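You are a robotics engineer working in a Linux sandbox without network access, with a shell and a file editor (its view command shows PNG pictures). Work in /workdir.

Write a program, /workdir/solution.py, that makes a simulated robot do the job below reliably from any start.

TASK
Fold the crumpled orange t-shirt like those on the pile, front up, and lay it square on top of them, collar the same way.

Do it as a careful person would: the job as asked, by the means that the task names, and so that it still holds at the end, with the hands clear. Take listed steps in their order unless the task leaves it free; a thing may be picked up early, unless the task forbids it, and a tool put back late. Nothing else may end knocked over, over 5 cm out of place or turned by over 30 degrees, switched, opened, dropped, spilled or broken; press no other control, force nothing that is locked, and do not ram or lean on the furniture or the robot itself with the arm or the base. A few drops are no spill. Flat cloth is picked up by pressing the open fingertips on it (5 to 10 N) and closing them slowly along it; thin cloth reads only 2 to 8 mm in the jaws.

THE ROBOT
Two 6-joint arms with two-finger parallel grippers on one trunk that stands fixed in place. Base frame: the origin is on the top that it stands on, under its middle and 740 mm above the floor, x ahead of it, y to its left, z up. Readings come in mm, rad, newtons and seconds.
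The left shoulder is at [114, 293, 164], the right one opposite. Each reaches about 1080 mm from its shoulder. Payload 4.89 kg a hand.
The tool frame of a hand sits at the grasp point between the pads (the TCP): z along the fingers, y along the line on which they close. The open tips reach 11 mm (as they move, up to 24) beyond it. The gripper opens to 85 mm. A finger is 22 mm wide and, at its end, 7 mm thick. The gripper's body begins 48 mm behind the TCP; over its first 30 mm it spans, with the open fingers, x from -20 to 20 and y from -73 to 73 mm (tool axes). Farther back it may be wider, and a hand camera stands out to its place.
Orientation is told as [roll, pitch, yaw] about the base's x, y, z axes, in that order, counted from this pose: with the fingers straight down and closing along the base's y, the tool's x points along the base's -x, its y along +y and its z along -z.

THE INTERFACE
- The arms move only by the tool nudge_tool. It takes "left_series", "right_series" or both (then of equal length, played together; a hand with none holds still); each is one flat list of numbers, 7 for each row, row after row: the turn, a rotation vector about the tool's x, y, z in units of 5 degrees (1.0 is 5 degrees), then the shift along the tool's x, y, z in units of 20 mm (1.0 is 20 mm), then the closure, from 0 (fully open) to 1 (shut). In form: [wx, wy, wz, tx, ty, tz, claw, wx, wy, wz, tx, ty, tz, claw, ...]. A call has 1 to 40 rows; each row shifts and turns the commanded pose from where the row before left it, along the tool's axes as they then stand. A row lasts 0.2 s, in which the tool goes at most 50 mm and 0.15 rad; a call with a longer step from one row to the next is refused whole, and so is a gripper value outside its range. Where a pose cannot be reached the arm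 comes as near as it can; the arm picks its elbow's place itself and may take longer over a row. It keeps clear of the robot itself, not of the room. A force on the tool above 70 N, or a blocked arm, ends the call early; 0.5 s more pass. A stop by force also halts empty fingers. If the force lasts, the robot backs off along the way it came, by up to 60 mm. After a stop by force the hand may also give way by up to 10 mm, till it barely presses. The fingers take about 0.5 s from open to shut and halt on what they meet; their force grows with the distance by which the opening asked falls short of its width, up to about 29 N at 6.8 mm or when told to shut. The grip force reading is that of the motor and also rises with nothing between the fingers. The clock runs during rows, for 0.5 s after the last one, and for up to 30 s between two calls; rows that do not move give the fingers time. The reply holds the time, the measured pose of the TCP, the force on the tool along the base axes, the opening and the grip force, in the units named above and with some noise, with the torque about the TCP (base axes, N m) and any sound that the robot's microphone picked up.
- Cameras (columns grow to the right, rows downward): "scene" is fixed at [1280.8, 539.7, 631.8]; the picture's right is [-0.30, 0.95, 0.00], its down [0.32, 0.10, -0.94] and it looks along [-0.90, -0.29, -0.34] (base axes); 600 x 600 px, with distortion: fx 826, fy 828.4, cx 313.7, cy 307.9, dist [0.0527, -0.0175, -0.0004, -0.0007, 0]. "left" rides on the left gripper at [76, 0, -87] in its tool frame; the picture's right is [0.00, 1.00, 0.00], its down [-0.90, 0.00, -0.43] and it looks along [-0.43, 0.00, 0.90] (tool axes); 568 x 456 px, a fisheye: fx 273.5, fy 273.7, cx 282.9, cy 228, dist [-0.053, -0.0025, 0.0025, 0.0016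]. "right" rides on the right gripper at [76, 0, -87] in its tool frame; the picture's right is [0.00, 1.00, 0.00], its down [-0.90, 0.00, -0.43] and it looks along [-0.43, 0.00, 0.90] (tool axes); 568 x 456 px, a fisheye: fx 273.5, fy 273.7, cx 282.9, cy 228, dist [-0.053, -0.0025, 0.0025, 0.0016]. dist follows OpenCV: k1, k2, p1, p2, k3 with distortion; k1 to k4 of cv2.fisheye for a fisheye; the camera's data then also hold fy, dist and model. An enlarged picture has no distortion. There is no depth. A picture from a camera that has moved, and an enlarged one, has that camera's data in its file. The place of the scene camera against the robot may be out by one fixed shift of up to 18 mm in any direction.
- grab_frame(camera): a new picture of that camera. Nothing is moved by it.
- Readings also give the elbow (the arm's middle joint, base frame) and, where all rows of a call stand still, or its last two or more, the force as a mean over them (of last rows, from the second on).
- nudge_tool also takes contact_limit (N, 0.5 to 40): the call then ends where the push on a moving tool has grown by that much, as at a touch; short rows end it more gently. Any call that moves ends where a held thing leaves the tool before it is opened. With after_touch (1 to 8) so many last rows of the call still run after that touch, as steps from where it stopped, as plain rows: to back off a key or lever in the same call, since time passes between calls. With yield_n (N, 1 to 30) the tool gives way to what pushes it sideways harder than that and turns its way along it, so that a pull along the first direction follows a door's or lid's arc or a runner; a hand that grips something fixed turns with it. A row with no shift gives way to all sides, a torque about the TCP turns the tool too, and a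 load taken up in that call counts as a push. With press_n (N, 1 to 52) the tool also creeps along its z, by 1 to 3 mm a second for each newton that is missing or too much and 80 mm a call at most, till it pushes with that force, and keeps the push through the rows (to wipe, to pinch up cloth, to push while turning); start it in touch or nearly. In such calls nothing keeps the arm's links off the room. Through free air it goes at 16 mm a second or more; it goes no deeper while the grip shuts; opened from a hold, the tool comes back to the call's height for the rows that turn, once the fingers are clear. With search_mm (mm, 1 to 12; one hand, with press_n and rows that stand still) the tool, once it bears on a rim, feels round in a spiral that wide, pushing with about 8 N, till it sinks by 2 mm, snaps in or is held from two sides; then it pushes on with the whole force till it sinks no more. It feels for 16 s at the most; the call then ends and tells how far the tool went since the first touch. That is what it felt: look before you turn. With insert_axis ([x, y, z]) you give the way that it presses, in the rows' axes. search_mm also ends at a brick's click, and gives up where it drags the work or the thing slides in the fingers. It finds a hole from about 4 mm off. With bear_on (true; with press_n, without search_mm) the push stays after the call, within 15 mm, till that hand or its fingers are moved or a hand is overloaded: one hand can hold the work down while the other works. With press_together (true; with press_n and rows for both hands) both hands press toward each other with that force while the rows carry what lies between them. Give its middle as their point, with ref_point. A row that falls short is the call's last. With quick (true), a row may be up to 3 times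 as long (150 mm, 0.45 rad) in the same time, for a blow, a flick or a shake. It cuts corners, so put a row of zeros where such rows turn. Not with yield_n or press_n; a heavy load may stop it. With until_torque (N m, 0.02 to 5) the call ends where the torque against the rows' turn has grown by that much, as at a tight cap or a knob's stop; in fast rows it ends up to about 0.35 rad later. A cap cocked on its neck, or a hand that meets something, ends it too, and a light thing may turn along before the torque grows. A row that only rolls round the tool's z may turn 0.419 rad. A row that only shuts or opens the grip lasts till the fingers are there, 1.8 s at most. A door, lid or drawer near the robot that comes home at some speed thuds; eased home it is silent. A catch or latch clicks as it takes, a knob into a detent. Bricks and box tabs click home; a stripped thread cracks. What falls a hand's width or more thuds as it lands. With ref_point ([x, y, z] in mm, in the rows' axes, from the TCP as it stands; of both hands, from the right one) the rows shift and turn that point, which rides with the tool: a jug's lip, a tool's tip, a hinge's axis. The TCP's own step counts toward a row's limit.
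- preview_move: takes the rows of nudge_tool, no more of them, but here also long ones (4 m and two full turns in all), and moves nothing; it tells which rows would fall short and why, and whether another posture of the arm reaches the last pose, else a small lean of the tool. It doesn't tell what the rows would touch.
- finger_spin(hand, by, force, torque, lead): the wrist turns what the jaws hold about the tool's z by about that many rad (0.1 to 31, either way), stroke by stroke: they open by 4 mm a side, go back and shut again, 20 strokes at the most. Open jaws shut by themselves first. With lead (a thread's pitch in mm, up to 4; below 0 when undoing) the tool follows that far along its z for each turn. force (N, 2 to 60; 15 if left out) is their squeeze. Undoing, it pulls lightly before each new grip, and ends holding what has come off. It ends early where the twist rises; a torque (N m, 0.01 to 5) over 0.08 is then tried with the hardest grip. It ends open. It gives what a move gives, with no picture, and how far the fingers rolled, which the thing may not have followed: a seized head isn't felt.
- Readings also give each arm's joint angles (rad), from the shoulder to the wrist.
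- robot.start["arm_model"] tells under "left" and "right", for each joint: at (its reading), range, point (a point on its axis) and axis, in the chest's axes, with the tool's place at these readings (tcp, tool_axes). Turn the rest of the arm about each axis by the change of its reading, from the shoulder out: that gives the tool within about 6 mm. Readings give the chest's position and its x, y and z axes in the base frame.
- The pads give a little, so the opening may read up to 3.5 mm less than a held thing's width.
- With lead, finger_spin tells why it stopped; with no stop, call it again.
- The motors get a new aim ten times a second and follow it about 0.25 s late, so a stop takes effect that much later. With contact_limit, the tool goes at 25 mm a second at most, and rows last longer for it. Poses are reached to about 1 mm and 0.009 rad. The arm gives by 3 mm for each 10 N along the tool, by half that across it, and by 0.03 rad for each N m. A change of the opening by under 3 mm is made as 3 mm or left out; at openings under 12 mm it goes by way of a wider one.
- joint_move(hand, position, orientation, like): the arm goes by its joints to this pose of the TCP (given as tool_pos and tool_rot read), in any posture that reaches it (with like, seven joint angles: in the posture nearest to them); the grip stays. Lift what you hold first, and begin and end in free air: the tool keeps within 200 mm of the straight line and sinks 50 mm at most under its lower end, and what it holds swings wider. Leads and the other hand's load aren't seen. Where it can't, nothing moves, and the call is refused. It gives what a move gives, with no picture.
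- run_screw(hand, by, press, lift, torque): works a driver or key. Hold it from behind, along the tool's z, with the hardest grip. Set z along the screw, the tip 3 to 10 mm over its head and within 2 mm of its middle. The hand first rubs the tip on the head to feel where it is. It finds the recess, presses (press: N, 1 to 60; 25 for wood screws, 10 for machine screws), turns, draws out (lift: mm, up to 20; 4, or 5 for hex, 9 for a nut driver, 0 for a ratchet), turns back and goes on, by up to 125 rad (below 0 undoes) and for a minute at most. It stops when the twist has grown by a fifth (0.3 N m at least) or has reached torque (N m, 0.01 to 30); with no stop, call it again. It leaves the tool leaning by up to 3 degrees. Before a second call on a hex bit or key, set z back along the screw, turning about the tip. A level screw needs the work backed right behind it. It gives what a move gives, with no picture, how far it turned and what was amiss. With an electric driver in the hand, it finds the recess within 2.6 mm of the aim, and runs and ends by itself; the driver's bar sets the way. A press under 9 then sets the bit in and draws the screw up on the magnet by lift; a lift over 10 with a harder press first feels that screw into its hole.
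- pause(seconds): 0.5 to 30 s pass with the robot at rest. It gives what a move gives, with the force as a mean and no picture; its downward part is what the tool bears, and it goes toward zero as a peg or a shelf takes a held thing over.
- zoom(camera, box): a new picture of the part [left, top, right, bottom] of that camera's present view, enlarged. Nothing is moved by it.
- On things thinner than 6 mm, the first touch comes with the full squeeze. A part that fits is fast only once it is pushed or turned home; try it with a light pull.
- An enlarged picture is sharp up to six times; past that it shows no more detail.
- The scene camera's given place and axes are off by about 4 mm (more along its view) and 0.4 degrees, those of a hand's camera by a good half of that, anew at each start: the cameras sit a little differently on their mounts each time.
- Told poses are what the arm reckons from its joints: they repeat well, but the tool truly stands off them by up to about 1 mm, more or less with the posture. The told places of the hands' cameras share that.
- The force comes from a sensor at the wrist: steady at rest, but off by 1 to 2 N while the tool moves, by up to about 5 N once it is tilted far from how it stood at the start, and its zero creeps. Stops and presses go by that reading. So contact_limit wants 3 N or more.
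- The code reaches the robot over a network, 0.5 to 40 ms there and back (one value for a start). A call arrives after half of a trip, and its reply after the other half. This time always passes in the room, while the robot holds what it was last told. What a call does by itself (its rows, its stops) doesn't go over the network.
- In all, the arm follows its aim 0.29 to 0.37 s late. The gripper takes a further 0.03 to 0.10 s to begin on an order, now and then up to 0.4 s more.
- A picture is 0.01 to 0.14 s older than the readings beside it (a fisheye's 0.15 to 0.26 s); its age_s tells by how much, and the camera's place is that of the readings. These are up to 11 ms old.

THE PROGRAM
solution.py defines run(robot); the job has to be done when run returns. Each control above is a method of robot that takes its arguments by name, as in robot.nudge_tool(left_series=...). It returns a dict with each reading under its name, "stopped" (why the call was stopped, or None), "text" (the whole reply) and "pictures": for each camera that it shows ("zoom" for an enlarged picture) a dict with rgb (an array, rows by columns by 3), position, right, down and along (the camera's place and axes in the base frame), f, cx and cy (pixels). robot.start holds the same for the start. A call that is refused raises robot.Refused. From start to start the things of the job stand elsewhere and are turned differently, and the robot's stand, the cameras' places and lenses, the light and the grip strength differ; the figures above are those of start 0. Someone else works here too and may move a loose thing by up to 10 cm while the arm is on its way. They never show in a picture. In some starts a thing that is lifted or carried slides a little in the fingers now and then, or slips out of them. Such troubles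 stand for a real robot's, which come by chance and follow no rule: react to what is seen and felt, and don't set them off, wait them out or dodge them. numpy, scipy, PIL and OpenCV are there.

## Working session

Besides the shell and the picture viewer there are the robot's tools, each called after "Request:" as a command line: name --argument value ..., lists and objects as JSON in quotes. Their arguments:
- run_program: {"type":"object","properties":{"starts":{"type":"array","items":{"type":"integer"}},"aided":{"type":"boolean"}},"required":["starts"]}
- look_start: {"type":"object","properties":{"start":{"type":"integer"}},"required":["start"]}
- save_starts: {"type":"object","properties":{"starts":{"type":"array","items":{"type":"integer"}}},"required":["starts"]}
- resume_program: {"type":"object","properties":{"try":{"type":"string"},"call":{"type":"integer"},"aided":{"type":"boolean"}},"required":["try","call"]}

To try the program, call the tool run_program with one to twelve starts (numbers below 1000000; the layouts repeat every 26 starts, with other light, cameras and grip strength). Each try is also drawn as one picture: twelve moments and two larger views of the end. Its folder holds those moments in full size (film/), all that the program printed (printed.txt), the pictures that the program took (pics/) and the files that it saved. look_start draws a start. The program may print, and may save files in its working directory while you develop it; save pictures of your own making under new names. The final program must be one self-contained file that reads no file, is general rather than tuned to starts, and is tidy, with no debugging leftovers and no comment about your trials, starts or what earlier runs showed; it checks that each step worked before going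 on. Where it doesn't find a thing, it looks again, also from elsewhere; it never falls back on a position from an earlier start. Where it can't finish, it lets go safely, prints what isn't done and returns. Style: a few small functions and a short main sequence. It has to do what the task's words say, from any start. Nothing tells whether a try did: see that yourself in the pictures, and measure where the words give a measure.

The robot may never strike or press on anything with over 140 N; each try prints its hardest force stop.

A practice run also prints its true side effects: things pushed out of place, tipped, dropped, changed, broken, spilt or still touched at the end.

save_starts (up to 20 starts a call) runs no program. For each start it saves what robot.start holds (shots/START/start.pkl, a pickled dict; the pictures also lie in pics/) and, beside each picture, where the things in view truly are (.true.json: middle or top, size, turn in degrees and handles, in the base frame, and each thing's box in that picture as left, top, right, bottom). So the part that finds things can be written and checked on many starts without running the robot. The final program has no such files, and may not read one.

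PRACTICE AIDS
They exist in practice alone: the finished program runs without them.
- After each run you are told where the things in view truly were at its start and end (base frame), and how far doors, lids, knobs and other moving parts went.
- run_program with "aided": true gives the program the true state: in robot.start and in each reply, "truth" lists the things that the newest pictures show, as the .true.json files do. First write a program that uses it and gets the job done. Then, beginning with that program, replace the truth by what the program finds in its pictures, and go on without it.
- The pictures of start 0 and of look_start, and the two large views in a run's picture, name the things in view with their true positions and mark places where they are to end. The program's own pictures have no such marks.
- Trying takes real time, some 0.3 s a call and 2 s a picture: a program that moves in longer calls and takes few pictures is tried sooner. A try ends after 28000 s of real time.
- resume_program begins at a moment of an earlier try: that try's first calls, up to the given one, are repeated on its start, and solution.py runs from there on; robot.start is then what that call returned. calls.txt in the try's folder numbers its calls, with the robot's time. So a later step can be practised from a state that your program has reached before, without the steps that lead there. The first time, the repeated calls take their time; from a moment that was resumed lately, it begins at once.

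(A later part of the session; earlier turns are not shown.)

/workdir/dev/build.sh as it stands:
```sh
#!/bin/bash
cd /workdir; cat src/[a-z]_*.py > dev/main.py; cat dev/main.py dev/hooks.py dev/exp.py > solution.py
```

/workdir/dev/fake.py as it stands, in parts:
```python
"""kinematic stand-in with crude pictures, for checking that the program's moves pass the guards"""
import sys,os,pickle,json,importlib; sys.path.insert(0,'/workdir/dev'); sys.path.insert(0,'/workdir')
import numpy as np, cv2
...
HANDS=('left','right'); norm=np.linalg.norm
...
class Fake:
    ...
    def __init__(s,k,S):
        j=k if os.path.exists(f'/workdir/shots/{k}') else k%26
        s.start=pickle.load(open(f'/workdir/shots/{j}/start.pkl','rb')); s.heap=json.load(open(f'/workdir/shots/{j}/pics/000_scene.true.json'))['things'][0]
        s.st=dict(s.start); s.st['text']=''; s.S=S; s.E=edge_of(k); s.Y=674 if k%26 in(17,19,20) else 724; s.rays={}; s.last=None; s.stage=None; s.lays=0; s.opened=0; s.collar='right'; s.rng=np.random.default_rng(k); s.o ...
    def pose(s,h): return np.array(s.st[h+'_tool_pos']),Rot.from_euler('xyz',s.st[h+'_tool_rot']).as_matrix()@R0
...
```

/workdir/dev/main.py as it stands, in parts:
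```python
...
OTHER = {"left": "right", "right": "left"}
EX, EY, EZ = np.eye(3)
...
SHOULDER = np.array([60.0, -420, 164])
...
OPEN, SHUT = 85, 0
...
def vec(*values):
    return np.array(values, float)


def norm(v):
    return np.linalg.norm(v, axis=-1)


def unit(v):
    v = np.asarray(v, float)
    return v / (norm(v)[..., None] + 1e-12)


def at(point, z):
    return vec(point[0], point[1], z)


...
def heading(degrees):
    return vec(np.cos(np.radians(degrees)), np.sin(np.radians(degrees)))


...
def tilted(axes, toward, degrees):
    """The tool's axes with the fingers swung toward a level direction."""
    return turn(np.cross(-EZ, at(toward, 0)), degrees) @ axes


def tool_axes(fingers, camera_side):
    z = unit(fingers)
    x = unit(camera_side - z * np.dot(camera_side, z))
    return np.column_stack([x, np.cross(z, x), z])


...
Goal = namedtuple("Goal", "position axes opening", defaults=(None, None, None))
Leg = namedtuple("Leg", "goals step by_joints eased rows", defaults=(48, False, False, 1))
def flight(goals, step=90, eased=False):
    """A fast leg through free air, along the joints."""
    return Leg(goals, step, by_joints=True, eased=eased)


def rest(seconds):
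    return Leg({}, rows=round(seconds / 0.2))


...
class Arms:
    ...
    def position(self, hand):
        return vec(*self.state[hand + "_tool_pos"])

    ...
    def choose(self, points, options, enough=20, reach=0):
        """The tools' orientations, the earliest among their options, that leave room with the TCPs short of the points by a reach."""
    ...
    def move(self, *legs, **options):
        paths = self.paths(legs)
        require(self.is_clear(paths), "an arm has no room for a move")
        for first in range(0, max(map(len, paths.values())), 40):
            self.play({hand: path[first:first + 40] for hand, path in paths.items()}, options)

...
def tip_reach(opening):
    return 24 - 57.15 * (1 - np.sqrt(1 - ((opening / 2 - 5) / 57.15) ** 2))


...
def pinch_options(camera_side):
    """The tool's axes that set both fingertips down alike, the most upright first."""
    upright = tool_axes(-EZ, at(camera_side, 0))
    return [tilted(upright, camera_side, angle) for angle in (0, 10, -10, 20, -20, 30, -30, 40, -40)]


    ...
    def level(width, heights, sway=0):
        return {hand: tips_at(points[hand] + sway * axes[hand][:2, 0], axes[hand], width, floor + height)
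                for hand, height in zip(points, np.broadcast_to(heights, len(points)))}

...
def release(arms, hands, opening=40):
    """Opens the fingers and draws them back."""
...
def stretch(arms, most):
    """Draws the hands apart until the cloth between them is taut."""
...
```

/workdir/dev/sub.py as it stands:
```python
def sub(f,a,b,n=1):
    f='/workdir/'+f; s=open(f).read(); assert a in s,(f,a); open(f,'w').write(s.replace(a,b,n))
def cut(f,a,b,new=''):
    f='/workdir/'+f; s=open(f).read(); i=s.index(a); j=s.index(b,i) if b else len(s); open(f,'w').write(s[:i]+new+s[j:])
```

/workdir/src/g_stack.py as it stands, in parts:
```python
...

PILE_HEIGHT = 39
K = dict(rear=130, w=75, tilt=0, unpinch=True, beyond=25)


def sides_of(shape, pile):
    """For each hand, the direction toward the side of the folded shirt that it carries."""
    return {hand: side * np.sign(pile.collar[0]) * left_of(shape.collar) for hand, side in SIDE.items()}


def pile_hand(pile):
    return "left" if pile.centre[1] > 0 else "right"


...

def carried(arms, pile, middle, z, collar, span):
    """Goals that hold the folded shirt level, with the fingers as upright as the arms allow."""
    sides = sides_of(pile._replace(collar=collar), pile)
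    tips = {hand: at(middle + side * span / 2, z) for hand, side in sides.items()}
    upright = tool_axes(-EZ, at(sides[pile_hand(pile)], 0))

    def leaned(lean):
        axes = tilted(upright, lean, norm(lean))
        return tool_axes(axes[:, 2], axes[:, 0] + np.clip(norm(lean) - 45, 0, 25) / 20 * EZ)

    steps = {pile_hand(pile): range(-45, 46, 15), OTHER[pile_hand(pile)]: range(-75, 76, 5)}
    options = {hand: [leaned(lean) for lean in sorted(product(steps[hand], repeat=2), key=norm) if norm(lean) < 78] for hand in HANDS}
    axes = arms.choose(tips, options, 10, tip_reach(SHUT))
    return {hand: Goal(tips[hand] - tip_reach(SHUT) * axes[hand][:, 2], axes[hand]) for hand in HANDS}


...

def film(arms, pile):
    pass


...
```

```bash
cd /workdir && python - <<'E'
import sys; sys.path.insert(0,'/workdir/dev')
from sub import *
cut('src/g_stack.py','def carried(','def film(','''def carried(arms, pile, middle, z, collar, span, pitch=0):
    """Goals that hold the folded shirt level. The fingers lean toward its collar, and toe in where an arm has to stretch."""
    sides, near = sides_of(pile._replace(collar=collar), pile), pile_hand(pile)
    tips = {hand: at(middle + side * span / 2, z) for hand, side in sides.items()}
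    upright = tool_axes(-EZ, at(sides[near], 0))
    options = dict.fromkeys(HANDS, [tilted(upright, collar, pitch + more) for more in (0, 15, -15, 30)] + pinch_options(sides[near]))
    toes = [heading(toe) @ [collar, sides[near]] for toe in range(40, 100, 2)]
    options[OTHER[near]] = ([tilted(upright, sides[near], K["tilt"])] + options[near]
                            + [tilted(tool_axes(-EZ, at(toe, 0)), toe, 70) for toe in toes])
    axes = arms.choose(tips, options, 10, tip_reach(SHUT))
    return {hand: Goal(tips[hand] - tip_reach(SHUT) * axes[hand][:, 2], axes[hand]) for hand in HANDS}


def lay_on_pile(arms, shape, pile):
    """Carries the hanging shirt to the pile's end and lays it down from there toward the collar."""
    tips = [(arms.position(hand) + tip_reach(SHUT) * arms.axes(hand)[:, 2])[:2] for hand in HANDS]
    grip, span, drop = np.mean(tips, 0), norm(tips[0] - tips[1]) - 3, shape.length - K["rear"]
    end = pile.centre - pile.length / 2 * pile.collar
    farthest = SHOULDER[0] + np.sqrt(REACH ** 2 - (abs(end[1]) - span / 2 - SHOULDER[1]) ** 2)

    def over_pile(ahead, z, step):
        return flight(carried(arms, pile, end + ahead * pile.collar, PILE_HEIGHT + z, pile.collar, span, 40 * ahead / drop), step)

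    arms.move(Leg(carried(arms, pile, grip - 40 * shape.collar, 130, shape.collar, span), 35),
              Leg(carried(arms, pile, grip - 130 * shape.collar, drop + 60, shape.collar, span), 45))
    film(arms, pile)
    arms.move(Leg(carried(arms, pile, vec(370, 0.15 * end[1]), drop + 80, unit(shape.collar + pile.collar), span), 50),
              Leg(carried(arms, pile, vec(440, 0.45 * end[1]), drop + 80, pile.collar, span), 60),
              flight(carried(arms, pile, vec(440, 0.8 * end[1]), drop + 80, pile.collar, span), 60),
              over_pile(-min(K["beyond"], farthest - end[0]), drop + 25, 40), rest(0.4))
    film(arms, pile)
    arms.move(over_pile(0.3 * drop, 0.7 * drop, 35), over_pile(0.7 * drop, 0.4 * drop, 35))
    film(arms, pile)
    arms.move(over_pile(drop - 8, 36, 25))
    film(arms, pile)
    release(arms, HANDS)
    return end + (drop - 8) * pile.collar


''')
sub('src/g_stack.py','PILE_HEIGHT = 39\n','PILE_HEIGHT = 39\nREACH = 1095\n')
E
sed -i "s/in(17,19,20)/in(7,9,10,17,19,20)/" dev/fake.py; bash dev/build.sh; time python dev/fake.py 0 1 17 19 | cut -c1-420; tail -22 /tmp/f_start0/log.txt | cut -c1-200
```

```text
0 410 lay_on_pile END 121.4
1 465 lay_on_pile END 121.6
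17 465 lay_on_pile END 122.2
Starting again: an arm has no room for a move
19 365 lay_on_pile END 117.8   !! an arm has no room for a move ('left', 'table', 38, '3/4', array([154.3, 784. ,  83.7]), array([-1.1,  0.4,  2.1,  1.6,  2.6, -2.2])) ('right', 'wrist', 35, '3/4', array([152.9, 553.8,  83.1]), array([1.1, 1.3, 0.6, 2.6, 0.4, 2.2])) ('between', np.float64(-6.152073609738025))
  #55 mv7 t=101.6 r=4 L[203 127 126] F[0. 0. 0.] w40.0 R[439 125 120] F[0. 0. 0.] w40.0  
== take_packet
  #56 mv8 t=103.8 r=4 L[380 190 430] F[0. 0. 0.] w85.0 R[ 380 -190  430] F[0. 0. 0.] w85.0  
  #57 p16 left
  #58 p17 right
  folded_shape -> Rectangle(centre=([269.3, -51.7]), collar=([-0., -1.]), length=345.8, width=283.1)
  fill 0.924254032818281
  #59 mv11 t=106.6 r=4 L[ 160 -131   23] F[0. 0. 0.] w75.0 R[ 378 -133   23] F[0. 0. 0.] w75.0  
  #60 mv6 t=108.4 r=4 L[ 161 -131   29] F[0. 0. 0.] w4 R[ 379 -133   29] F[0. 0. 0.] w4  
  take_packet -> Rectangle(centre=([269.3, -51.7]), collar=([-0., -1.]), length=345.8, width=283.1)
== lay_on_pile
  #61 mv8 t=110.6 r=4 L[163  -1 300] F[0. 0. 0.] w4 R[378  -3 300] F[0. 0. 0.] w4  
  #62 p18 zoom
  #63 mv22 t=115.6 r=4 L[388 839 304] F[0. 0. 0.] w4 R[390 602 288] F[0. 0. 0.] w4  
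  #64 p19 zoom
  #65 mv8 t=117.8 r=4 L[245 836 146] F[0. 0. 0.] w4 R[250 601 133] F[0. 0. 0.] w4  
  #66 p20 zoom
  #67 mv5 t=119.4 r=4 L[200 835  84] F[0. 0. 0.] w4 R[194 601  83] F[0. 0. 0.] w4  
  #68 p21 zoom
  #69 mv7 t=121.4 r=4 L[255 836 146] F[0. 0. 0.] w40.0 R[225 554 144] F[0. 0. 0.] w40.0  
  lay_on_pile -> [179.8 727.3]
END 121.4
real	0m17.630s
user	0m17.111s
sys	0m0.791s
```

```bash
cd /workdir && wc -l src/*.py dev/*.py && cat src/a_core.py src/b_see.py
```

```text
   187 src/a_core.py
   162 src/b_see.py
   173 src/c_move.py
   126 src/d_hands.py
   139 src/e_unfold.py
    98 src/f_fold.py
    99 src/g_stack.py
   172 dev/core.py
    22 dev/exp.py
    74 dev/fake.py
    13 dev/fres.py
    71 dev/hooks.py
   120 dev/lib.py
   201 dev/lib0.py
   984 dev/main.py
    12 dev/mont.py
    15 dev/sheet.py
     4 dev/sub.py
    92 dev/sur.py
    18 dev/tops.py
    16 dev/towplot.py
    14 dev/zs.py
  2812 total
from collections import namedtuple
from contextlib import suppress
from functools import wraps
from itertools import permutations, product

import cv2
import numpy as np
from scipy import ndimage as ndi
from scipy.optimize import least_squares
from scipy.spatial.transform import Rotation as Rot

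HANDS = ("left", "right")
SIDE = {"left": 1, "right": -1}
OTHER = {"left": "right", "right": "left"}
EX, EY, EZ = np.eye(3)
FINGERS_DOWN = np.diag([-1.0, 1, -1])

# The right arm; the left one is its mirror image.
SHOULDER = np.array([60.0, -420, 164])
UPPER_ARM, FOREARM, WRIST_OFFSET, WRIST, TOOL = 425, 392, 134, 100, 242
JOINT_RANGE = np.array([[-2.96, 2.96], [-1.65, 1.95], [0.15, 2.86], [-1.15, 4.76], [0.25, 2.89], [-3.05, 3.05]])
OPEN, SHUT = 85, 0
CAMERA_MOUNT = np.array([76.0, 0, -87])


class Setback(Exception):
    """A step did not work out."""


class Miss(Setback):
    """The fingers shut without catching the cloth."""


def require(condition, trouble):
    if not condition:
        raise Setback(trouble)


# ---------------------------------------------------------------- geometry

def vec(*values):
    return np.array(values, float)


def norm(v):
    return np.linalg.norm(v, axis=-1)


def unit(v):
    v = np.asarray(v, float)
    return v / (norm(v)[..., None] + 1e-12)


def at(point, z):
    return vec(point[0], point[1], z)


def turn(axis, degrees):
    return Rot.from_rotvec(unit(axis) * np.radians(degrees)).as_matrix()


def heading(degrees):
    return vec(np.cos(np.radians(degrees)), np.sin(np.radians(degrees)))


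def bearing_of(direction):
    return np.degrees(np.arctan2(direction[1], direction[0]))


def left_of(direction):
    return vec(-direction[1], direction[0])


def rotated(offsets, degrees):
    return offsets @ turn(EZ, degrees)[:2, :2].T


def wrapped(degrees):
    return (degrees + 180) % 360 - 180


def tilted(axes, toward, degrees):
    """The tool's axes with the fingers swung toward a level direction."""
    return turn(np.cross(-EZ, at(toward, 0)), degrees) @ axes


def tool_axes(fingers, camera_side):
    z = unit(fingers)
    x = unit(camera_side - z * np.dot(camera_side, z))
    return np.column_stack([x, np.cross(z, x), z])


# ---------------------------------------------------------------- arm model

def mirror(hand):
    return vec(1, -SIDE[hand], 1)


def joints_for(hand, p, R):
    """Joint angles for tool poses (elbow up); NaN where out of reach."""
    m = mirror(hand)
    p, R = np.reshape(p, (-1, 3)) * m, np.reshape(R, (-1, 3, 3)) * np.outer(m, m)
    z = R[:, :, 2]
    w = p - TOOL * z - SHOULDER
    with np.errstate(invalid="ignore"):
        q1 = np.arctan2(w[:, 1], w[:, 0]) - np.arcsin(WRIST_OFFSET / norm(w[:, :2]))
        out = np.column_stack([np.cos(q1), np.sin(q1), 0 * q1])
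        across = np.cross(EZ, out)
        a = unit(np.cross(z, across))
        x, y = ((w - WRIST * a) * out).sum(1), w[:, 2] - WRIST * a[:, 2]
        q3 = np.arccos((x * x + y * y - UPPER_ARM ** 2 - FOREARM ** 2) / (2 * UPPER_ARM * FOREARM))
    q2 = np.arctan2(x, y) - np.arctan2(FOREARM * np.sin(q3), UPPER_ARM + FOREARM * np.cos(q3))
    q4 = (q2 + q3 + np.arctan2(a[:, 2], (a * out).sum(1)) + 1.335) % (2 * np.pi) - 1.335
    q5 = np.arccos(np.clip((z * across).sum(1), -1, 1))
    q6 = np.arctan2((a * R[:, :, 1]).sum(1), -(a * R[:, :, 0]).sum(1))
    return np.column_stack([q1, q2, q3, q4, q5, q6])


def skeleton(hand, q):
    """The arm's corner points from the shoulder to the TCP, and the tool's axes."""
    q1, q2, q3, q4, q5, q6 = np.reshape(q, (-1, 6)).T[:, :, None]
    out = np.cos(q1) * EX + np.sin(q1) * EY
    across = np.cross(EZ, out)

    def ray(angle):
        return np.sin(angle) * out + np.cos(angle) * EZ

    a = ray(q2 + q3 - q4 + np.pi / 2)
    z = np.cos(q5) * across + np.sin(q5) * np.cross(across, a)
    x = np.sin(q6) * np.cross(z, -a) - np.cos(q6) * a
    links = [SHOULDER + 0 * a, 138 * across, UPPER_ARM * ray(q2), -131 * across, FOREARM * ray(q2 + q3),
             127 * across, WRIST * a, TOOL * z]
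    m = mirror(hand)
    return np.cumsum(np.stack(links, 1), 1) * m, np.stack([x, np.cross(z, x), z], -1) * np.outer(m, m)


def rod(a, b, radius, count):
    centres = np.linspace(a, b, count, axis=-2)
    return np.concatenate([centres, np.full(centres.shape[:-1] + (1,), radius)], -1)


MAST = np.vstack([rod(vec(0, 0, 110), vec(-190, 0, 860), 18, 22), rod(vec(-80, 0, 100), vec(65, 0, 100), 30, 5),
                  [[-195, 0, 900, 60], [0, 0, 30, 50]]])


def arm_balls(hand, q):
    """Balls (x, y, z, radius) that cover the upper arm, the forearm, the wrist and the gripper."""
    P, R = skeleton(hand, q)

    def link(i, radius, count):
        return rod(P[:, i], P[:, i + 1], radius, count)

    def on_tool(a, b, radius, count):
        return rod(P[:, 7] + R @ vec(*a), P[:, 7] + R @ vec(*b), radius, count)

    gripper = [on_tool((0, 0, -200), (0, 0, -100), 42, 4), on_tool((0, -48, -62), (0, 48, -62), 24, 4),
               on_tool((86, 0, -105), (86, 0, -105), 32, 1), on_tool((0, 0, -25), (0, 0, 5), 18, 2)]
    return (np.hstack([link(0, 66, 4), link(1, 48, 9), link(2, 66, 3)]), link(3, 42, 9),
            np.hstack([link(4, 48, 4), link(5, 48, 3)]), np.hstack(gripper))


def gap(a, b):
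    a, b = a[..., :, None, :], b[..., None, :, :]
    return (norm(a[..., :3] - b[..., :3]) - a[..., 3] - b[..., 3]).min((-1, -2))


def margins(hand, q, bounds):
    q = np.reshape(q, (-1, 6))
    upper, fore, wrist, gripper = parts = arm_balls(hand, q)
    whole, end = np.hstack(parts), np.hstack([wrist, gripper])
    foot = rod(at(SHOULDER, 10) * mirror(hand), SHOULDER * mirror(hand), 104, 4)
    return dict(joint=300 * np.minimum(q - JOINT_RANGE[:, 0], JOINT_RANGE[:, 1] - q).min(1),
                back=(whole[..., 0] - whole[..., 3]).min(1) - bounds[0],
                front=bounds[1] - (whole[..., 0] + whole[..., 3]).max(1),
                table=(gripper[:, :-2, 2] - gripper[:, :-2, 3]).min(1), wrist=wrist[..., 2].min(1) - 75,
                mast=gap(whole, MAST), foot=gap(end, foot), upper=gap(end, upper) - 20, fore=gap(gripper, fore))


def clearance(hand, q, bounds):
    """How far (mm) each posture keeps from the joints' ends, the bench, the workspace's bounds and the robot."""
    return np.nan_to_num(np.min(list(margins(hand, q, bounds).values()), 0), nan=-999)


def clearance_between(q_left, q_right):
    return gap(np.hstack(arm_balls("left", q_left)), np.hstack(arm_balls("right", q_right))) - 12


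# ---------------------------------------------------------------- pictures

CELL = 2.0
BENCH = np.stack(np.meshgrid(np.arange(-200, 760, CELL), np.arange(-1100, 1100, CELL), indexing="ij"), -1)
FINGERS_ROW = 38


def disc(radius):
    return cv2.getStructuringElement(cv2.MORPH_ELLIPSE, (2 * int(radius) + 1,) * 2)


def morph(mask, operation, radius):
    return cv2.morphologyEx(mask.astype(np.uint8), operation, disc(radius)) > 0


def blobs(mask, least):
    """The connected parts of a mask, the largest first."""
    labels, _ = ndi.label(mask)
    sizes = np.bincount(labels[mask], minlength=1)
    return [labels == i for i in np.argsort(-sizes) if sizes[i] >= least]


def lifted(points, z):
    return np.concatenate([points, np.full(points.shape[:-1] + (1,), float(z))], -1)


def orange_in(rgb):
    red, green, blue = np.log(cv2.GaussianBlur(rgb.astype(np.float32), (0, 0), 0.8) + 4).transpose(2, 0, 1)
    redness, yellowness = red - green, green - blue
    grey = (red > np.log(60)) & (abs(redness) < 0.2)
    cast = np.median(redness[grey]) if grey.any() else 0
    return (redness - cast > 0.35) & (yellowness > 0.12) & (red > np.log(28))


class View:
    """A hand camera's picture together with the camera's place."""

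    def __init__(self, data):
        self.rgb = data["rgb"]
        self.position = np.array(data["position"], float)
        self.axes = np.array([data["right"], data["down"], data["along"]], float)
        self.focal, self.centre = vec(data["f"], data["fy"]), vec(data["cx"], data["cy"])
        self.distortion = [*data["dist"][::-1], 1]
        self.orange = orange_in(self.rgb)

    def project(self, points):
        local = (points - self.position) @ self.axes.T
        angle = np.minimum(np.arctan2(norm(local[..., :2]), local[..., 2]), 1.6)
        radius = angle * np.polyval(self.distortion, angle ** 2)
        return unit(local[..., :2]) * radius[..., None] * self.focal + self.centre

    def sample(self, image, points):
        pixels = self.project(points).astype(np.float32)
        return cv2.remap(image.astype(np.float32), pixels[..., 0], pixels[..., 1], cv2.INTER_LINEAR)

    def unhidden(self):
        """The pixels inside the lens's circle and ahead of the fingers."""
        offset = np.dstack(np.indices(self.orange.shape)[::-1]) - self.centre
        return (norm(offset) < self.focal[0]) & (offset[..., 1] < FINGERS_ROW)


class Patch:
    """Cloth as seen from above, on the grid of the bench."""

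    def __init__(self, mask, orange):
        self.mask, self.orange = mask, mask & orange
        self.points = BENCH[mask]
        self.centre = self.points.mean(0)
        self.area = len(self.points) * CELL ** 2
        self.stripes = BENCH[morph(mask & ~orange, cv2.MORPH_OPEN, 4)]
        contours, _ = cv2.findContours(mask.astype(np.uint8), cv2.RETR_EXTERNAL, cv2.CHAIN_APPROX_NONE)
        columns, rows = max(contours, key=len)[:, 0].T
        self.outline = BENCH[rows, columns]

    def end(self, through, direction, band=8):
        """Where the cloth ends along a line."""
        offsets = self.points - through
        near = abs(offsets @ left_of(direction)) < band
        require(near.any(), "the cloth is not where it should lie")
        return through + direction * (offsets[near] @ direction).max()


def patches(views, z, half_width=np.inf):
    """The pieces of cloth that all views agree on at a height, the largest first."""
    points = lifted(BENCH, z)
    orange = np.array([view.sample(view.orange, points) > 0.5 for view in views])
    seen = np.array([view.sample(view.unhidden(), points) > 0.5 for view in views])
    orange = orange.any(0) & (orange | ~seen).all(0) & (abs(BENCH[..., 1]) < half_width)
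    cloth = ndi.binary_fill_holes(morph(morph(orange, cv2.MORPH_OPEN, 1), cv2.MORPH_CLOSE, 12))
    return [Patch(mask, orange) for mask in blobs(cloth, 8000 / CELL ** 2)]


def bench_edge(views):
    """The x at which the bench's top ends: the long straight line that all views put in one place."""
    points = lifted(BENCH[BENCH[:, 0, 0] > 250, ::2], 0)
    scores = []
    for view in views:
        shade = view.sample(np.log(view.rgb.mean(2) + 4), points)
        usable = view.sample(morph(view.unhidden() & ~view.orange, cv2.MORPH_ERODE, 4), points) > 0.5
        step = abs(ndi.gaussian_filter(shade, (1.5, 5), order=(1, 0))) * usable
        near = abs(points[0, :, 1] - view.position[1]) < 450
        scores.append(np.percentile(step[:, near], 60, axis=1))
    score = ndi.gaussian_filter1d(np.min(ndi.maximum_filter1d(scores, 5), 0), 2)
    return points[score.argmax(), 0, 0] if score.max() > 0.004 else None


Rectangle = namedtuple("Rectangle", "centre collar length width")


def folded_shape(patch):
    """A folded shirt's rectangle; the collar lies at the end away from the stripes."""
    centre, size, angle = cv2.minAreaRect(patch.outline.astype(np.float32))
    along = heading(angle if size[0] > size[1] else angle + 90)
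    require(len(patch.stripes) > 500, "no stripes show on the folded shirt")
    collar = along * np.sign((centre - patch.stripes.mean(0)) @ along)
    return Rectangle(vec(*centre), collar, max(size), min(size))


def corners_of(shape):
    return shape.centre + np.array([[1, 1], [1, -1], [-1, -1], [-1, 1]]) @ [
        shape.collar * shape.length / 2, left_of(shape.collar) * shape.width / 2]


def neckline(across):
    """Points of the shirt's top edge, upward and leftward from the middle of its neck."""
    return np.column_stack([np.interp(abs(across), [0, 30, 55, 77, 90, 211], [0, 2, 9, 19, 4, -39]), across])


def find_neck(patch, bearings, across):
    """The middle of the neck on the side toward the robot, the bearing in which it points, and the outline's misfit."""
    rim = patch.orange & ~ndi.binary_erosion(patch.orange)
    distance = CELL * cv2.distanceTransform((~rim).astype(np.uint8), cv2.DIST_L2, 3)
    places = BENCH[rim & (np.cumsum(patch.orange, 0) < 4)]
    fits = []
    for bearing in bearings:
        points = places[:, None] + rotated(neckline(across), bearing)
        misfits = ndi.map_coordinates(distance, ((points - BENCH[0, 0]) / CELL).T, order=1, mode="nearest")
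        misfits = np.sqrt((misfits ** 2).mean(0))
        fits.append((places[misfits.argmin()], bearing, misfits.min()))
    return min(fits, key=lambda fit: fit[2])


def lowest_corner(views, holder):
    """A point just above the lowest tip of the cloth that hangs from a hand, carved out of its outlines."""
    across = np.arange(-220, 220, 4.0)
    level = np.stack(np.meshgrid(across, across), -1) + holder[:2]
    shapes = [morph(np.any(blobs(view.orange, 600)[:1] or [view.orange], 0), cv2.MORPH_CLOSE, 5) for view in views]
    shapes = [morph(shape, cv2.MORPH_DILATE, 1) for shape in shapes]

    def sections(z):
        points = lifted(level, z)
        inside = np.all([view.sample(shape, points) > 0.5 for view, shape in zip(views, shapes)], 0)
        return [points[mask] for mask in blobs(inside, 3)]

    for z in np.arange(max(holder[2] - 820, 120), holder[2] - 200, 4):
        for tip in sections(z):
            near = [point for part in sections(z + 20) for point in part[norm(part - tip.mean(0)) < 45]]
            if near:
                return np.mean(near, 0)
    raise Setback("the hanging shirt is not in sight")
```

```bash
cd /workdir && cat src/c_move.py src/d_hands.py
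```

```text
# ---------------------------------------------------------------- motion

Goal = namedtuple("Goal", "position axes opening", defaults=(None, None, None))
Leg = namedtuple("Leg", "goals step by_joints eased rows", defaults=(48, False, False, 1))


def flight(goals, step=90, eased=False):
    """A fast leg through free air, along the joints."""
    return Leg(goals, step, by_joints=True, eased=eased)


def rest(seconds):
    return Leg({}, rows=round(seconds / 0.2))


def poses_between(hand, a, b, fractions, by_joints):
    t = fractions[:, None]
    if by_joints:
        qa, qb = joints_for(hand, a.position, a.axes), joints_for(hand, b.position, b.axes)
        require(not np.isnan(qb).any(), "a place is out of reach")
        points, axes = skeleton(hand, qa + (qb - qa) * t)
        return points[:, -1], axes
    whole_turn = Rot.from_matrix(a.axes.T @ b.axes).as_rotvec()
    return a.position + (b.position - a.position) * t, a.axes @ Rot.from_rotvec(whole_turn * t).as_matrix()


def timing(leg, starts, ends):
    """How much of a leg is done after each of its rows."""
    rows = leg.rows
    for hand in starts:
        points, axes = poses_between(hand, starts[hand], ends[hand], np.linspace(0, 1, 11), leg.by_joints)
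        turns = Rot.from_matrix(axes[:-1].transpose(0, 2, 1) @ axes[1:]).magnitude()
        rows = max(rows, 10 * norm(np.diff(points, axis=0)).max() / leg.step, 10 * turns.max() / 0.33)
    count = np.arange(1, np.ceil(rows - 1e-6) + 1 + 2 * leg.eased)
    speed = np.minimum(np.minimum(count, count[::-1]), 3 if leg.eased else 1)
    return np.cumsum(speed) / speed.sum()


def series_for(start, path):
    rows = []
    for a, b in zip([start] + path, path):
        rotation = Rot.from_matrix(a.axes.T @ b.axes).as_rotvec(degrees=True)
        rows.append([*rotation / 5, *a.axes.T @ (b.position - a.position) / 20, np.clip(1 - b.opening / OPEN, 0, 1)])
    return np.array(rows)


class Arms:
    """The two arms; every path is checked against the arm model before it is run."""

    def __init__(self, robot):
        self.robot, self.state = robot, robot.start
        self.opening = dict.fromkeys(HANDS, OPEN)
        self.bounds = [-255, 660]

    def position(self, hand):
        return vec(*self.state[hand + "_tool_pos"])

    def axes(self, hand):
        return Rot.from_euler("xyz", self.state[hand + "_tool_rot"]).as_matrix() @ FINGERS_DOWN

    def pose(self, hand):
        return Goal(self.position(hand), self.axes(hand), self.opening[hand])

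    def joints(self, hand):
        return joints_for(hand, self.position(hand), self.axes(hand))

    def force(self, hand):
        return vec(*self.state[hand + "_contact_force"])

    def holds(self, hand):
        return self.opening[hand] == SHUT and 0.9 < self.state[hand + "_width"] < 25

    def span(self):
        return norm(self.position("left") - self.position("right"))

    def look(self, hand):
        return View(self.robot.grab_frame(camera=hand)["pictures"][hand])

    def room(self, hand, points, axes, alone=False):
        points = np.reshape(points, (-1, 3))
        joints = {hand: joints_for(hand, points, [axes] * len(points)), OTHER[hand]: self.joints(OTHER[hand])}
        apart = np.inf if alone else np.nan_to_num(clearance_between(joints["left"], joints["right"])).min()
        return min(clearance(hand, joints[hand], self.bounds).min(), apart)

    def roomiest(self, hand, points, options, enough=25, alone=False):
        """The first of the tool's orientations that leaves enough room at all points, or else the best."""
        rooms = []
        for axes in options:
            rooms.append(self.room(hand, points, axes, alone))
            if rooms[-1] >= enough:
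                break
        return options[np.argmax(rooms)]

    def choose(self, points, options, enough=20, reach=0):
        """The tools' orientations, the earliest among their options, that leave room with the TCPs short of the points by a reach."""
        fits = {hand: [(None, self.joints(hand), enough)] for hand in HANDS}
        for hand in points:
            places, axes = np.reshape(points[hand], (-1, 3)), np.array(options[hand])[:, None]
            joints = joints_for(hand, places - reach * axes[..., 2], axes.repeat(len(places), 1))
            rooms = np.minimum(clearance(hand, joints, self.bounds).reshape(len(axes), -1).min(1), enough)
            fits[hand] = [fit for fit in zip(options[hand], joints.reshape(len(axes), -1, 6), rooms) if fit[2] >= min(3, rooms.max())][:40]
        best, most = None, -np.inf
        for i, j in sorted(np.ndindex(len(fits["left"]), len(fits["right"])), key=sum):
            (left, q_left, room_left), (right, q_right, room_right) = fits["left"][i], fits["right"][j]
            if min(room_left, room_right) > most:
                room = min(room_left, room_right, np.nan_to_num(clearance_between(q_left, q_right), nan=-999).min())
                best, most = (dict(left=left, right=right), room) if room > most else (best, most)
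        return {hand: best[hand] for hand in points}

    def fitted(self, goals):
        """The goals with the tools leaned just enough to leave room."""
        leans = sorted(product(range(-40, 41, 10), repeat=2), key=norm)
        options = {hand: [tilted(goal.axes, lean, norm(lean)) for lean in leans] for hand, goal in goals.items()}
        axes = self.choose({hand: goal.position for hand, goal in goals.items()}, options, 15)
        return {hand: goal._replace(axes=axes[hand]) for hand, goal in goals.items()}

    def paths(self, legs):
        hands = [hand for hand in HANDS if any(hand in leg.goals for leg in legs)]
        starts, paths = {hand: self.pose(hand) for hand in hands}, {hand: [] for hand in hands}
        for leg in legs:
            ends = {hand: Goal(*[old if new is None else new for old, new in zip(start, leg.goals.get(hand, start))])
                    for hand, start in starts.items()}
            fractions = timing(leg, starts, ends)
            for hand, (a, b) in zip(hands, zip(starts.values(), ends.values())):
                openings = np.round(a.opening + (b.opening - a.opening) * fractions, 2)
                paths[hand] += map(Goal, *poses_between(hand, a, b, fractions, leg.by_joints), openings)
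            starts = ends
        return paths

    def is_clear(self, paths):
        joints = {hand: self.joints(hand) for hand in HANDS}
        apart = clearance_between(*joints.values())[0]
        for hand, path in paths.items():
            now = clearance(hand, joints[hand], self.bounds)[0]
            joints[hand] = joints_for(hand, [pose.position for pose in path], [pose.axes for pose in path])
            if clearance(hand, joints[hand], self.bounds).min() < min(0, now - 3):
                return False
        return clearance_between(*joints.values()).min() > min(0, apart - 3)

    def can(self, *legs):
        try:
            return self.is_clear(self.paths(legs))
        except Setback:
            return False

    def move(self, *legs, **options):
        paths = self.paths(legs)
        require(self.is_clear(paths), "an arm has no room for a move")
        for first in range(0, max(map(len, paths.values())), 40):
            self.play({hand: path[first:first + 40] for hand, path in paths.items()}, options)

    def travel(self, goals, *then, eased=False):
        """Goes to the goals by the first route that is clear, and on through further legs."""
        rise = Leg({hand: Goal(self.position(hand) + 150 * EZ) for hand in goals})
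        routes = [[flight(goals, eased=eased)], [Leg(goals, 70)]]
        routes += [[flight({hand: goals[hand]}) for hand in order] for order in permutations(goals)]
        routes += [[rise] + route for route in routes]
        self.move(*next((route for route in routes if self.can(*route)), routes[0]), *then)

    def play(self, paths, options):
        series = {hand + "_series": series_for(self.pose(hand), path) for hand, path in paths.items()}
        if any(norm(rows[:, :3]).max() > 1.7 or norm(rows[:, 3:6]).max() > 2.47 for rows in series.values()):
            options = dict(options, quick=True)
        try:
            self.state = self.robot.nudge_tool(**{name: rows.ravel().tolist() for name, rows in series.items()}, **options)
        except self.robot.Refused as refusal:
            raise Setback(f"a move was refused: {refusal}") from None
        self.opening.update({hand: path[-1].opening for hand, path in paths.items()})
        if "contact_limit" not in options:
            require(not self.state["stopped"], f"a move was stopped: {self.state['stopped']}")
            require(all(norm(self.position(hand) - path[-1].position) < 25 for hand, path in paths.items()), "an arm fell short")


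# ---------------------------------------------------------------- handling cloth

def outward(hand, point):
    """The level direction in which the arm stretches to reach a point."""
    offset = at(point, 0) * mirror(hand) - at(SHOULDER, 0)
    angle = np.arctan2(offset[1], offset[0]) - np.arcsin(min(1, WRIST_OFFSET / norm(offset)))
    return vec(np.cos(angle), np.sin(angle), 0) * mirror(hand)


def reaching(hand, point, rise, swing, spin=0):
    """The tool's axes with the fingers raised from straight down toward where the arm stretches, and swung outward."""
    out = outward(hand, point)
    return turn(EZ, swing * SIDE[hand]) @ tilted(turn(EZ, spin * SIDE[hand]) @ tool_axes(-EZ, -out), out, rise)


def tip_reach(opening):
    return 24 - 57.15 * (1 - np.sqrt(1 - ((opening / 2 - 5) / 57.15) ** 2))


def tips_at(point, axes, opening, height):
    """The goal that has the fingertips at a height over a point of the bench."""
    return Goal(at(point, height + 11 * abs(axes[2, 0])) - axes[:, 2] * tip_reach(opening), axes, opening)


def pinch_options(camera_side):
    """The tool's axes that set both fingertips down alike, the most upright first."""
    upright = tool_axes(-EZ, at(camera_side, 0))
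    return [tilted(upright, camera_side, angle) for angle in (0, 10, -10, 20, -20, 30, -30, 40, -40)]


def column(point):
    return [at(point, 25), at(point, 130)]


def pinch(arms, points, options, opening=45, floor=0):
    """Presses the open fingertips on the cloth at each hand's point and shuts them slowly."""
    axes = arms.choose({hand: column(point) for hand, point in points.items()}, options)

    def level(width, heights, sway=0):
        return {hand: tips_at(points[hand] + sway * axes[hand][:2, 0], axes[hand], width, floor + height)
                for hand, height in zip(points, np.broadcast_to(heights, len(points)))}

    arms.travel(level(opening, 130), Leg(level(opening, 25), 55), Leg(level(opening, 5), 12))
    heights = 5 + np.clip([(arms.force(hand)[2] - 7) * 0.4 - 1 for hand in points], -4.5, 8)
    with suppress(Setback):
        arms.move(*[Leg(level(width, heights, 0.8 * (-1) ** row)) for row, width in enumerate(np.linspace(opening, SHUT, 6))])
        if any(arms.state[hand + "_width"] > 9 for hand in points):
            arms.move(Leg(level(SHUT, heights)))
    if not all(map(arms.holds, points)):
        release(arms, points)
        raise Miss("the fingers did not catch the cloth")


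def insistent(grasp):
    """Has a grasp that missed begun again, looking included, up to three times in all."""
    @wraps(grasp)
    def repeated(*arguments):
        for _ in range(2):
            try:
                return grasp(*arguments)
            except Miss:
                pass
        return grasp(*arguments)
    return repeated


def release(arms, hands, opening=40):
    """Opens the fingers and draws them back."""
    def back(distance, rise):
        return {hand: Goal(arms.position(hand) - distance * arms.axes(hand)[:, 2] + rise * EZ, arms.axes(hand), opening)
                for hand in hands}

    arms.move(Leg(back(3, 0), rows=3), Leg(back(6, 0)), Leg(arms.fitted(back(45, 10)), 25), Leg(arms.fitted(back(60, 40))))


def stretch(arms, most):
    """Draws the hands apart until the cloth between them is taut."""
    direction = unit(arms.position("left") - arms.position("right"))
    goals = {hand: Goal(arms.position(hand) + SIDE[hand] * direction * most / 2) for hand in HANDS}
    arms.move(Leg(goals, step=4), contact_limit=3.5)
    require(all(map(arms.holds, HANDS)), "the shirt slipped out of a hand")
    return arms.span()


def held_out(arms, x, z, span, lean=0, toe=0, slant=0, y=0):
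    """Goals that hold a line of the shirt along y. The fingers lean toward the robot and toe in toward each other."""
    half = vec(0, np.sqrt(span ** 2 - slant ** 2), slant) / 2
    changes = sorted(product(range(-32, 33, 8), repeat=2), key=norm)
    goals = {}
    for hand, side in SIDE.items():
        point = vec(x, y, z + abs(slant) / 2) + side * half
        options = [tilted(tilted(tool_axes(-EZ, side * EY), -side * EY, toe + a), -EX, lean + b) for a, b in changes]
        goals[hand] = Goal(point, arms.roomiest(hand, point, options, 15, alone=True))
    return goals


def overhead(hand, x=380, y=190, z=430, lean=15):
    return Goal(vec(x, SIDE[hand] * y, z), tilted(FINGERS_DOWN, -EX, lean), OPEN)


def stand_aside(arms, hand):
    arms.travel({hand: overhead(hand, x=450, y=500, z=420, lean=0)})


def look_down(arms, hands=HANDS, **where):
    arms.travel({hand: overhead(hand, **where) for hand in hands}, rest(0.4))
    return [arms.look(hand) for hand in hands]


def find_shirt(arms, height=8, hands=HANDS, **where):
    for place in (where, dict(x=430, y=240, z=470, lean=5)):
        for patch in patches(look_down(arms, hands, **place), height, 560):
            if abs(patch.centre[1]) < 460:
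                return patch
    raise Setback("the shirt is not in sight")


def find_pile(arms, hands):
    for place in (dict(x=425, y=690, z=440, lean=20), dict(x=470, y=620, z=540, lean=15)):
        piles = [patch for view in look_down(arms, hands, **place) for patch in patches([view], 30)
                 if abs(patch.centre[1]) > 480]
        if piles:
            return folded_shape(max(piles, key=lambda patch: len(patch.stripes)))
    raise Setback("the pile is not in sight")
```

```bash
cd /workdir && cat src/e_unfold.py
```

```text
# ---------------------------------------------------------------- unfolding

HANG_HEIGHT, TIP_HEIGHT = 1020, 300
DIAGONAL = 705


def survey(arms):
    """The pile, and the x up to which the shirt is laid out."""
    arms.move(Leg({hand: overhead(hand) for hand in HANDS}, 80))
    edge = bench_edge(look_down(arms) + look_down(arms, x=440, y=300, z=380, lean=20))
    arms.bounds = [arms.bounds[0], 900] if edge else [-550, arms.bounds[1]]
    return find_pile(arms, HANDS), edge or 430


def loose_tip(arms, shirt, edge):
    """A hand and a spot for the tip of cloth that sticks out farthest within reach."""
    reach = norm(shirt.outline - shirt.centre)
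    peaks = np.flatnonzero(reach == ndi.maximum_filter1d(reach, 21, mode="wrap"))
    for tip, hand in product(shirt.outline[peaks[np.argsort(-reach[peaks])]], ("right", "left")):
        if SIDE[hand] * tip[1] < -150:
            continue
        out = unit(tip - shirt.points[norm(shirt.points - tip) < 90].mean(0))
        point = shirt.points[norm(shirt.points - tip) < 50].mean(0)
        options = pinch_options(out) + pinch_options(-out)
        if point[0] < edge - 15 and any(arms.room(hand, column(point), axes, alone=True) > 12 for axes in options):
            return hand, point, options
    raise Setback("no edge of the shirt is within reach")


@insistent
def pick_up(arms, edge):
    """Pinches a loose tip of the shirt, and tells which hand has it."""
    hand, point, options = loose_tip(arms, find_shirt(arms), edge)
    stand_aside(arms, OTHER[hand])
    pinch(arms, {hand: point}, {hand: options}, 60)
    return hand


def watch_pose(hand, axis, bearing):
    """The free hand's pose that has its camera level and aimed at a vertical line."""
    direction = at(heading(-SIDE[hand] * bearing), 0)
    axes = tool_axes(direction - 0.45 * EZ, -EZ)
    return Goal(at(axis, TIP_HEIGHT) - 350 * direction - axes @ CAMERA_MOUNT, axes, OPEN)


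def hang(arms, hand, edge):
    """Lifts the shirt until it hangs free and still."""
    point = vec(np.clip(edge - 70, 290, 320), SIDE[hand] * 165, HANG_HEIGHT)
    if arms.position(hand)[2] < 170:
        arms.move(Leg(arms.fitted({hand: Goal(at(arms.position(hand), 180), arms.axes(hand))})))
    goal = Goal(point, reaching(hand, point, 95, 20, 150 * np.sign(arms.joints(hand)[0, 5])))
    arms.travel({hand: goal}, flight({OTHER[hand]: watch_pose(OTHER[hand], point, 126)}), rest(1.6), eased=True)
    require(arms.holds(hand), "the shirt slipped out of the hand")


@insistent
def take_lowest_corner(arms, hand):
    top, views = arms.position(OTHER[hand]), []
    for bearing in (126, 98):
        arms.travel({hand: watch_pose(hand, top, bearing)}, rest(0.2))
        views.append(arms.look(hand))
    point = lowest_corner(views, top)
    options = [reaching(hand, point, rise, swing) for rise in (95, 85, 70, 55, 40) for swing in (0, 15, -15)]
    axes = max(options, key=lambda a: min(arms.room(hand, np.linspace(point, point - 110 * a[:, 2] - 45 * EZ, 4), a), 35))
    ready = {hand: Goal(point - 110 * axes[:, 2] - 45 * EZ, axes, OPEN)}
    arms.travel(ready, rest(0.4))
    with suppress(Setback):
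        point = lowest_corner(views + [arms.look(hand)], top)
        arms.move(Leg({hand: Goal(point - 30 * axes[:, 2] - 45 * EZ)}, 40), Leg({hand: Goal(point)}, 30))
        arms.move(Leg({hand: Goal(point + 3 * EZ, None, SHUT)}), Leg({hand: Goal(point + 9 * EZ)}, rows=2))
        if arms.state[hand + "_width"] > 9:
            arms.move(Leg({hand: Goal()}, rows=2))
    if not arms.holds(hand):
        arms.move(Leg(ready))
        raise Miss("the fingers did not catch the hanging corner")


def keep_one_hold(arms, keeper="right"):
    """Leaves the shirt to one hand, if any holds it, and tells which."""
    for hand in (keeper, OTHER[keeper]):
        if arms.holds(hand):
            release(arms, [OTHER[hand]])
            stand_aside(arms, OTHER[hand])
            return hand
    return None


def spread_diagonal(arms, holder, edge):
    """Takes the lowest corner, hand after hand, until two opposite ones are held; tells the hand that it last hung from."""
    for _ in range(4):
        hang(arms, holder, edge)
        take_lowest_corner(arms, OTHER[holder])
        span = arms.span()
        arms.travel(held_out(arms, 300, 620, span - 100, 10, 15), Leg(held_out(arms, 300, 620, span + 10, 10, 15)))
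        if stretch(arms, 110) > DIAGONAL:
            return holder
        holder = keep_one_hold(arms, OTHER[holder])
    raise Setback("the shirt does not come untangled")


def lay_yoke(arms, hand, edge):
    """Lays the shoulders down, and the hand lets go of its sleeve; the other keeps the hem's corner up."""
    span = arms.span() - 4
    slope = dict(span=span, toe=15, slant=-0.45 * span * SIDE[hand], y=50 * SIDE[hand])
    arms.move(Leg(held_out(arms, 160, 300, lean=40, **slope)), rest(0.4), Leg(held_out(arms, min(edge - 40, 400), 50, **slope), 35))
    release(arms, [hand])


@insistent
def take_shoulder(arms, hand):
    """Takes the shoulder on the side whose hem the other hand holds."""
    side, shirt = SIDE[hand], find_shirt(arms, 5, [hand], x=340, y=130, z=400)
    neck, bearing, misfit = find_neck(shirt, side * np.arange(138, 172, 2), side * np.arange(0, 180, 4))
    require(misfit < 5.5 and neck[0] < arms.position(OTHER[hand])[0] - 70 and 0 < side * neck[1] < 130,
            "the shoulders do not lie open")
    point = neck + rotated(vec(-66, side * 214), bearing)
    pinch(arms, {hand: point}, {hand: pinch_options(heading(bearing + 15 * side))})
    arms.move(Leg(arms.fitted({hand: Goal(at(point, 440) + 110 * side * EY, arms.axes(hand))})))


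def lift_side(arms, span):
    """Lifts the shirt by the line between the hands, and tells that line's length."""
    arms.move(Leg({hand: Goal(at(arms.position(hand), max(200, arms.position(hand)[2]))) for hand in HANDS}),
              flight(held_out(arms, 330, 610, span, 0, 10), 70))
    return stretch(arms, 150) - 3


def lay_open(arms, edge, span):
    """Lays the shirt toward the robot, so that its free side lies flat along the bench's edge."""
    low = np.interp(edge, [315, 365, 410, 465], [390, 355, 305, 245])
    if arms.bounds[1] > edge + 300:
        start = [Leg(held_out(arms, edge + 70, 560, span, -15)), Leg(held_out(arms, edge + 60, 410, span))]
    else:
        start = [Leg(held_out(arms, edge + 90, 600, span, -15)), Leg(held_out(arms, edge - 35, 460, span, 10), 35)]
    arms.move(*start, Leg(held_out(arms, 175, low, span, 58, -20), 35), Leg(held_out(arms, 175, 150, span - 20, 58, -20), 45),
              Leg(held_out(arms, 200, 65, span - 25, 55, -15), 45))
    release(arms, HANDS)
```

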